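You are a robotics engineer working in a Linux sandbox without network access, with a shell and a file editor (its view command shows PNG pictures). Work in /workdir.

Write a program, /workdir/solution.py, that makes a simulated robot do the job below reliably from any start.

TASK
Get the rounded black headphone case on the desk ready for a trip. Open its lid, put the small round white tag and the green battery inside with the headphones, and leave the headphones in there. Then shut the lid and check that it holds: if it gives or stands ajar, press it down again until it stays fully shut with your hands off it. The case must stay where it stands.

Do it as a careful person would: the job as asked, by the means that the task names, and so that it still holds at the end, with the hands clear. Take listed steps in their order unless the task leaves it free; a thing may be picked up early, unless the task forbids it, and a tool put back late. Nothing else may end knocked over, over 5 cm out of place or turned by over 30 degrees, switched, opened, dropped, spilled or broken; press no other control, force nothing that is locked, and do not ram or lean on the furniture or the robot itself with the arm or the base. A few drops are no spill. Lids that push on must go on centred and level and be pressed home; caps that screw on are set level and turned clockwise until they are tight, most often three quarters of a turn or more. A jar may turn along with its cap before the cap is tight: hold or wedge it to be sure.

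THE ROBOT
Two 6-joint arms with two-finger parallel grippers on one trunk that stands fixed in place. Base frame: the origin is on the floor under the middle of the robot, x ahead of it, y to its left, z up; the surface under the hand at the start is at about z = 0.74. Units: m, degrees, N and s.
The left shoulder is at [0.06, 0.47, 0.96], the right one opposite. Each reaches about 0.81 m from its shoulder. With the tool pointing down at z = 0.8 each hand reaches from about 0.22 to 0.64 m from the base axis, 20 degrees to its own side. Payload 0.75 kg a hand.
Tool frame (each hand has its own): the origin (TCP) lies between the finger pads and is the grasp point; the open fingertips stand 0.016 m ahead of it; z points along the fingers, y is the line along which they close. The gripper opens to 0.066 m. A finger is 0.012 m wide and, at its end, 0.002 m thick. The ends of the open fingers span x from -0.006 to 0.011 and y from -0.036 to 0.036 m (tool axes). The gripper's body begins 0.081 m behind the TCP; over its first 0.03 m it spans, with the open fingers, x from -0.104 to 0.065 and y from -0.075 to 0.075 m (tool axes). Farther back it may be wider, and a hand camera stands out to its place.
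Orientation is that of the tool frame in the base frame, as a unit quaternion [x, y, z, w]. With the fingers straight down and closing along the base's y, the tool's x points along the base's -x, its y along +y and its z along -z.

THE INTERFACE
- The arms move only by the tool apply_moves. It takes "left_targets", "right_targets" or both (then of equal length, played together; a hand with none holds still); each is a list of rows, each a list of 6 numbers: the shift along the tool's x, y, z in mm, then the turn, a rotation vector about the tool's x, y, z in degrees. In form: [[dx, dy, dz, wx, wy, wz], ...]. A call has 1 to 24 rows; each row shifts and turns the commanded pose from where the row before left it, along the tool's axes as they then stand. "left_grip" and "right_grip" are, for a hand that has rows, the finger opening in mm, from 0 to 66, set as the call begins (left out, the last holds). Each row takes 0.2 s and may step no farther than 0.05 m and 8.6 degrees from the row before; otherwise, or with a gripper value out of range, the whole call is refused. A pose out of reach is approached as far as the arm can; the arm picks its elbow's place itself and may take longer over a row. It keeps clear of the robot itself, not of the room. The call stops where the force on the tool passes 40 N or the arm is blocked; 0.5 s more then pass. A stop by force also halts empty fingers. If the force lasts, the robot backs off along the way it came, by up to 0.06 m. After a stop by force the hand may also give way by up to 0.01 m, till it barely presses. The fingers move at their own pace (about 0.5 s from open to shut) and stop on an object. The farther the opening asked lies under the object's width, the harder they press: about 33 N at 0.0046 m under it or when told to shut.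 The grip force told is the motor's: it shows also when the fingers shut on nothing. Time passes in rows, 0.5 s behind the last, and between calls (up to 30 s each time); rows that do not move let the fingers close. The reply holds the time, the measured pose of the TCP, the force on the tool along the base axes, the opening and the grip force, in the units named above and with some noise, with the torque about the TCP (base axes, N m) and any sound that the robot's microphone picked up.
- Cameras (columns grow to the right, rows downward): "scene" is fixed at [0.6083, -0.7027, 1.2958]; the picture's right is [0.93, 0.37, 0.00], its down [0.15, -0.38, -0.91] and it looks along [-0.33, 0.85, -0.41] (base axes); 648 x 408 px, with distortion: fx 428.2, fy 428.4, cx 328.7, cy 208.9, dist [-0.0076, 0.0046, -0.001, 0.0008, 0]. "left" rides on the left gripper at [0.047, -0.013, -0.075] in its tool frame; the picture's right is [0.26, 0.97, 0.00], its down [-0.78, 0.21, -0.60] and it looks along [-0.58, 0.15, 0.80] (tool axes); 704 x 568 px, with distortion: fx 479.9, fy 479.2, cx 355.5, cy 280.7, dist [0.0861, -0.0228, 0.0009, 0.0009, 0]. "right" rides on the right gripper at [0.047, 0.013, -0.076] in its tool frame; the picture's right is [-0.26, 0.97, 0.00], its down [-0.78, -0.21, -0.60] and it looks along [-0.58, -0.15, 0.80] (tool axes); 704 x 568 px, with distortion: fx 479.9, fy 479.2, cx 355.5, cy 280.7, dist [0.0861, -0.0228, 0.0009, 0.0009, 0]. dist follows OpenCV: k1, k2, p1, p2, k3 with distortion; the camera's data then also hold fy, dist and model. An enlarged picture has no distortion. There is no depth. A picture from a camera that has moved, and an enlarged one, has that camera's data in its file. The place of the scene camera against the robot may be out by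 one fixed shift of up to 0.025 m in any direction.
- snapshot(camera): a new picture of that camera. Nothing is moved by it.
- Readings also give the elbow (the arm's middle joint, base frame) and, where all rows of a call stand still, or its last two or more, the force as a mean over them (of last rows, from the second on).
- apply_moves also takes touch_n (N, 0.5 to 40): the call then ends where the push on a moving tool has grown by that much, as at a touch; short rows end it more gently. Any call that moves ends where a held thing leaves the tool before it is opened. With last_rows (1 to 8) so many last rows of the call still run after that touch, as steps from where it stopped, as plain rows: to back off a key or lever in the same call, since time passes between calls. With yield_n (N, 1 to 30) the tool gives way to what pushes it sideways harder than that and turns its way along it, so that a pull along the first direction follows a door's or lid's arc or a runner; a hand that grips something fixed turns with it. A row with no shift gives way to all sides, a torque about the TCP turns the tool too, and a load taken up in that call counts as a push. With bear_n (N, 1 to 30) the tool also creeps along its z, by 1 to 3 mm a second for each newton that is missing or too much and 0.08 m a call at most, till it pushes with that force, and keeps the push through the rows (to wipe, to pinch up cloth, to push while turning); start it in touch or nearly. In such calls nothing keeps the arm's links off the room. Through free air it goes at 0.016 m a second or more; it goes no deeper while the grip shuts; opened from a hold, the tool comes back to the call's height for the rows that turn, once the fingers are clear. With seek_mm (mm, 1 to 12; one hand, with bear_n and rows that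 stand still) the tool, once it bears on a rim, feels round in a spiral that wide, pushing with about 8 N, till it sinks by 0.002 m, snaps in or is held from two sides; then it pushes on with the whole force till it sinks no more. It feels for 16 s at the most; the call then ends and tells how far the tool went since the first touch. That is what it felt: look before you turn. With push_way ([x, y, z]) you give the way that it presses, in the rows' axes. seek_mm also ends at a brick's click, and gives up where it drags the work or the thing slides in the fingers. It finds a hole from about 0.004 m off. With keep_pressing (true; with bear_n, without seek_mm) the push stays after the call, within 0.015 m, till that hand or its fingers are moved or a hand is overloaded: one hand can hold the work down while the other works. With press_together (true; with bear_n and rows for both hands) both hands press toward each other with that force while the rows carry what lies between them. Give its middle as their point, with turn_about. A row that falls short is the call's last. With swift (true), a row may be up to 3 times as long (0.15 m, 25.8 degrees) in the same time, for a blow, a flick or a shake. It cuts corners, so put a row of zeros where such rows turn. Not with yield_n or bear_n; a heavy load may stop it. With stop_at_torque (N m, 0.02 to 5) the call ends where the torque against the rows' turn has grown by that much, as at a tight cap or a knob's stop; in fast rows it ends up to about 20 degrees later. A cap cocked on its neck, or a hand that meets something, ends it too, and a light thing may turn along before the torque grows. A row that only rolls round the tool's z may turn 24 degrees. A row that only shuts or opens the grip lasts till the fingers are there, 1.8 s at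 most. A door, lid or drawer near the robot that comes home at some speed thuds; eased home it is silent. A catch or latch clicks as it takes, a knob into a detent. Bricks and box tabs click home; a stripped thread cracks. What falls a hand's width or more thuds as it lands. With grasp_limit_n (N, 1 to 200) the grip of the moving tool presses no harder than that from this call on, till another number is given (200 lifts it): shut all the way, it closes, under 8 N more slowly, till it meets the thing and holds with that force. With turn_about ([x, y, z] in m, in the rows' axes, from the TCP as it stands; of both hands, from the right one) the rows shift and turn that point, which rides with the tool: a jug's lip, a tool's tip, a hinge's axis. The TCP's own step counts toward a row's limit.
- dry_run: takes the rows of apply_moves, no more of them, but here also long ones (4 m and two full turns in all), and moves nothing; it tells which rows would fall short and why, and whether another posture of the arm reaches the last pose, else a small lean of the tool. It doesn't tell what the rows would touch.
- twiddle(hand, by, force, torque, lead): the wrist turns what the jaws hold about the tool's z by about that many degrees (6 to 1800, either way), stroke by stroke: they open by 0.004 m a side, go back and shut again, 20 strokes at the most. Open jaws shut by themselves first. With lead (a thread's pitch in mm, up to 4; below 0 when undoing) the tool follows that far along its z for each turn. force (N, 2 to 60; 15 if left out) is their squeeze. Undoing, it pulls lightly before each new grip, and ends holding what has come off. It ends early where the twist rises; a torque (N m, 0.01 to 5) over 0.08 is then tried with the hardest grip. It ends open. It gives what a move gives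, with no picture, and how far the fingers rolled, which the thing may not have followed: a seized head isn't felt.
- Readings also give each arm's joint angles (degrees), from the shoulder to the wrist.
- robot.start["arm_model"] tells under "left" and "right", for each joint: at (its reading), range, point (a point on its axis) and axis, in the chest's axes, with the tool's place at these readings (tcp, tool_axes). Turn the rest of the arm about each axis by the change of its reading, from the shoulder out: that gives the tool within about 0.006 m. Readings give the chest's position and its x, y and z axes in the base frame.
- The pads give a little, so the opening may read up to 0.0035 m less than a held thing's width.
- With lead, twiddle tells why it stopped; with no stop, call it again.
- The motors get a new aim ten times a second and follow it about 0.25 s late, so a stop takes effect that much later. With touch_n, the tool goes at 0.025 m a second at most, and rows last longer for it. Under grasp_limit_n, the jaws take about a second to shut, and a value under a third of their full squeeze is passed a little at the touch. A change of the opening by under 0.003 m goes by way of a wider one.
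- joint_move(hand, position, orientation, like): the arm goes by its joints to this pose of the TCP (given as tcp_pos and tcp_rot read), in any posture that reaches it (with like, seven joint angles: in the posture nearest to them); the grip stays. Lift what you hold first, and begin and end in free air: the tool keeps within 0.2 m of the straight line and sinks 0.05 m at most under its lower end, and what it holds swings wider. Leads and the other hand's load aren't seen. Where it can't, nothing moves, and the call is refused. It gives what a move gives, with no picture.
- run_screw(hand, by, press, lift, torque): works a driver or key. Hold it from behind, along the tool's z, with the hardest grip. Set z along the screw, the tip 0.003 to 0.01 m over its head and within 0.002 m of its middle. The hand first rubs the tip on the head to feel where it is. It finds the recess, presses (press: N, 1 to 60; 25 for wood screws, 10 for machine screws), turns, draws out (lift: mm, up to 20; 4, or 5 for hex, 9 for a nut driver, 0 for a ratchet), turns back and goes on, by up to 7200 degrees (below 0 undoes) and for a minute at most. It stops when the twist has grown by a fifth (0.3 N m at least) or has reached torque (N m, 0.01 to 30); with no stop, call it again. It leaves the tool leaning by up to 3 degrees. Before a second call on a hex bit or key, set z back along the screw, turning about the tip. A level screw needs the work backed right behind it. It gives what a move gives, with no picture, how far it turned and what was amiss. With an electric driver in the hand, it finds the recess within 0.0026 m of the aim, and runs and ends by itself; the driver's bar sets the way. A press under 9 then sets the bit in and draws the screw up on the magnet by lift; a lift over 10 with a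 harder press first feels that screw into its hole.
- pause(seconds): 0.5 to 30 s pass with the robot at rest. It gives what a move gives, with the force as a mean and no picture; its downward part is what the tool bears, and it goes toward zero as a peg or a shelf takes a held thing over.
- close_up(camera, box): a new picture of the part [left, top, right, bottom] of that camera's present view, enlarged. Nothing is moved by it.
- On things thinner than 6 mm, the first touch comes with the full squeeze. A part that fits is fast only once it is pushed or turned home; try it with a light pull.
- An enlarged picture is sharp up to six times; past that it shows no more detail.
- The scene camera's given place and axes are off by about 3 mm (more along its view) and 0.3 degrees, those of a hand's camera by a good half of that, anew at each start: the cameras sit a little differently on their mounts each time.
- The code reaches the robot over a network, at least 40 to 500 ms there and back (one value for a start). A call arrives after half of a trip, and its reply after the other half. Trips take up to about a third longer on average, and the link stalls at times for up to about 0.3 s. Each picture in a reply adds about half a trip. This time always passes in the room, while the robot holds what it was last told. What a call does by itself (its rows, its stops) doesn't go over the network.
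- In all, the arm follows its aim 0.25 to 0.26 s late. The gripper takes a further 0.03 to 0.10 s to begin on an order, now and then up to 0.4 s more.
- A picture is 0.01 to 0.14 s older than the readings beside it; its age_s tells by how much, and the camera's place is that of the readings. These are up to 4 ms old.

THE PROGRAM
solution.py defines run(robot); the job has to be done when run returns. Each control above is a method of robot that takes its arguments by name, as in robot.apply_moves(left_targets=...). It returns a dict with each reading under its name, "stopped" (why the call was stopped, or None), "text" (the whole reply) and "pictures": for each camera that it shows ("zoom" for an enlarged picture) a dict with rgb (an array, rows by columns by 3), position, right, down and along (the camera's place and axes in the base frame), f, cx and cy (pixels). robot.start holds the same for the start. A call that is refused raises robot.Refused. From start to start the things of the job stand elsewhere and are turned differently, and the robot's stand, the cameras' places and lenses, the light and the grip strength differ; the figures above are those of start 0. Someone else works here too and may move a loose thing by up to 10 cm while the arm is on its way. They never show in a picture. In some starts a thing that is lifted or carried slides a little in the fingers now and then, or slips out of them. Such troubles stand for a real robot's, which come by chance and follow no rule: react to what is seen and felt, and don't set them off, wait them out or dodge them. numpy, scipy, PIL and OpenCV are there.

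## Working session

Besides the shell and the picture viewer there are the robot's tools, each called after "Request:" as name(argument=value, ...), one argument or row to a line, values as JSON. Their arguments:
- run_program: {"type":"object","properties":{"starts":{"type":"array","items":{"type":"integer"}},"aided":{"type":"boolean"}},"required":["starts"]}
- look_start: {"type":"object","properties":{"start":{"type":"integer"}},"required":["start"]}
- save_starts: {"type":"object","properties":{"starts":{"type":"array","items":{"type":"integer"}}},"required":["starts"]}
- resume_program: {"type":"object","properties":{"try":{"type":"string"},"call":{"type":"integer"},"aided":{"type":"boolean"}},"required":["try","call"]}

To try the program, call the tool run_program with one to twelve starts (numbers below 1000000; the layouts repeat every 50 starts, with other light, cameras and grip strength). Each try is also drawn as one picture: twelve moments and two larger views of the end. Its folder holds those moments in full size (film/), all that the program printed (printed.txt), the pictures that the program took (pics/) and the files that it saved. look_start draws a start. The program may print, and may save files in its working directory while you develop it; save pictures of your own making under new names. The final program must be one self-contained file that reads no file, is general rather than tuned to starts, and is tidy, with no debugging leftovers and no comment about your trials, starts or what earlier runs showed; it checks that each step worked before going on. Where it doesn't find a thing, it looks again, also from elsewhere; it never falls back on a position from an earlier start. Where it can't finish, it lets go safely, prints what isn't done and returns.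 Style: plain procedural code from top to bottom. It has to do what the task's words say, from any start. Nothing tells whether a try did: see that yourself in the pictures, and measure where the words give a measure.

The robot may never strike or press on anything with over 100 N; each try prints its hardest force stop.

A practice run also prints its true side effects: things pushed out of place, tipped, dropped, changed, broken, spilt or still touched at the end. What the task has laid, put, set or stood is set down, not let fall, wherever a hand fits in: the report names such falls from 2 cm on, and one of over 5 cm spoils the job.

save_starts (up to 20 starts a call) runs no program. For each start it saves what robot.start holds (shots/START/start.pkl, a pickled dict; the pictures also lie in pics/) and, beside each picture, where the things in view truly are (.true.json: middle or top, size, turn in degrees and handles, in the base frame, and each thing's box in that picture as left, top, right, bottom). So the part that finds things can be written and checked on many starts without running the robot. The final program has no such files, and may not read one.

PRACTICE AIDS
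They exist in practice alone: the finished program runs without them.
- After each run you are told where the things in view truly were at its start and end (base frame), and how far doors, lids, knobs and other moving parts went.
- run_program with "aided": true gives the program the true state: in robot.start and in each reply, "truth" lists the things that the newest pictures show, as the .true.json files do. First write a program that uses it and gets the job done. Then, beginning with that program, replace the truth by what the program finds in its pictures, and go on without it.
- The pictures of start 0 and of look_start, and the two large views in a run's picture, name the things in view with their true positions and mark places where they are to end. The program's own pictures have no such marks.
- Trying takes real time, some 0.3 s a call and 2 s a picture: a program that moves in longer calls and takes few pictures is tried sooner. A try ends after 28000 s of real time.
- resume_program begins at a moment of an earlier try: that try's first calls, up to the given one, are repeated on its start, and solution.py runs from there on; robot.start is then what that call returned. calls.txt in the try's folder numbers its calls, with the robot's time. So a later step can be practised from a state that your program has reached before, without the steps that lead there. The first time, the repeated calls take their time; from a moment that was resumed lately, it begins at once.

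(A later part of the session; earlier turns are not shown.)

View /tmp/m.png

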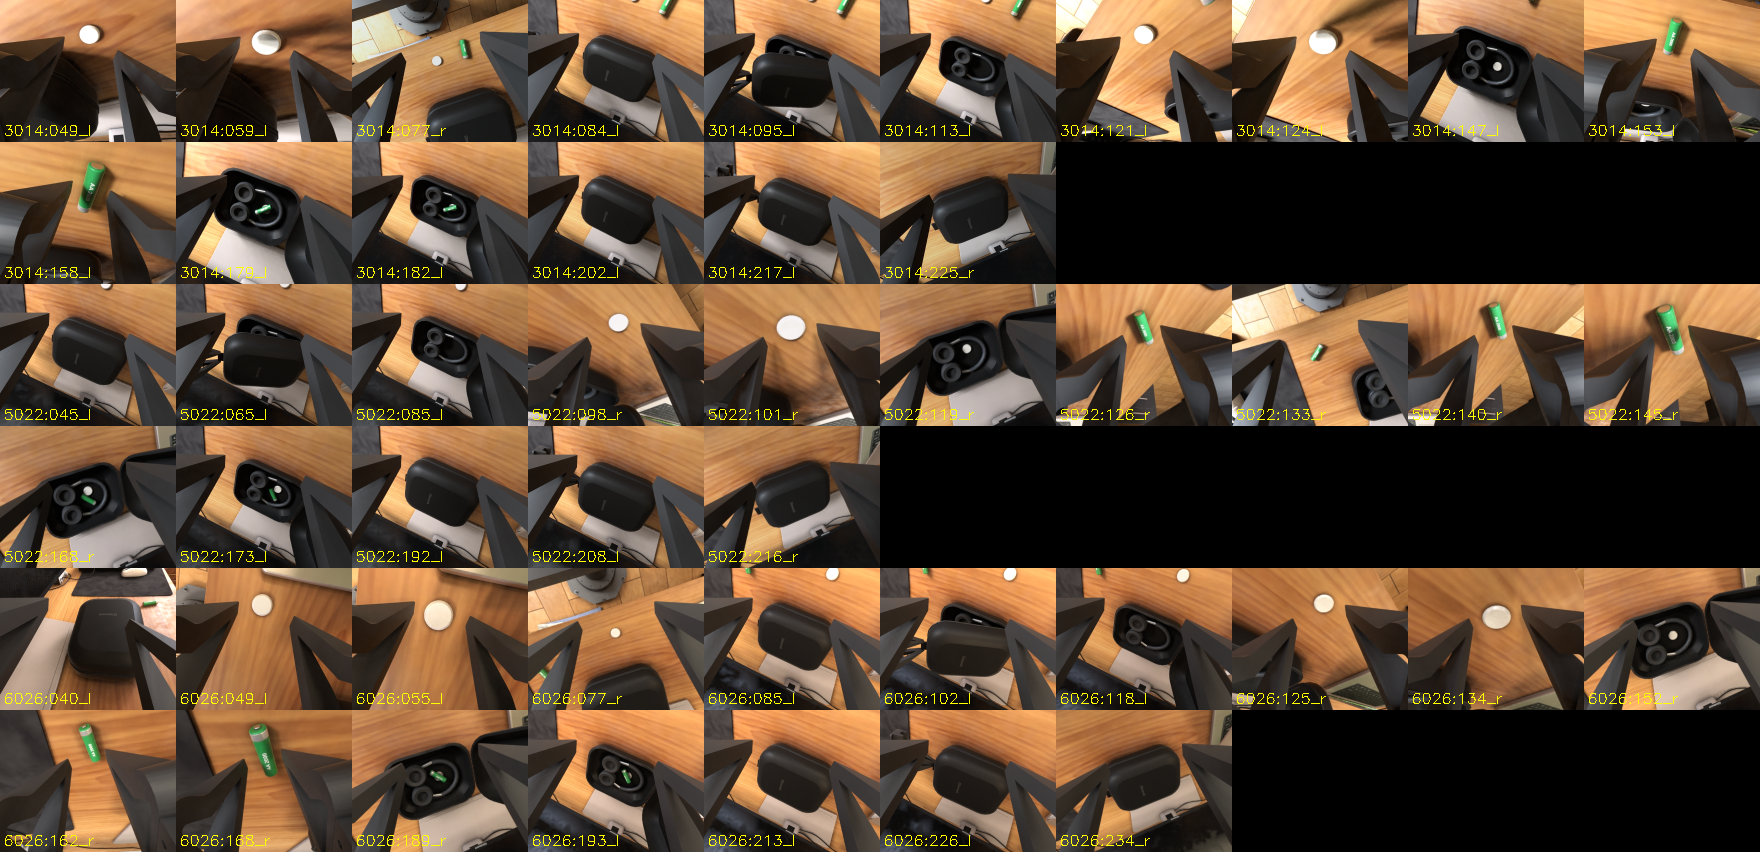

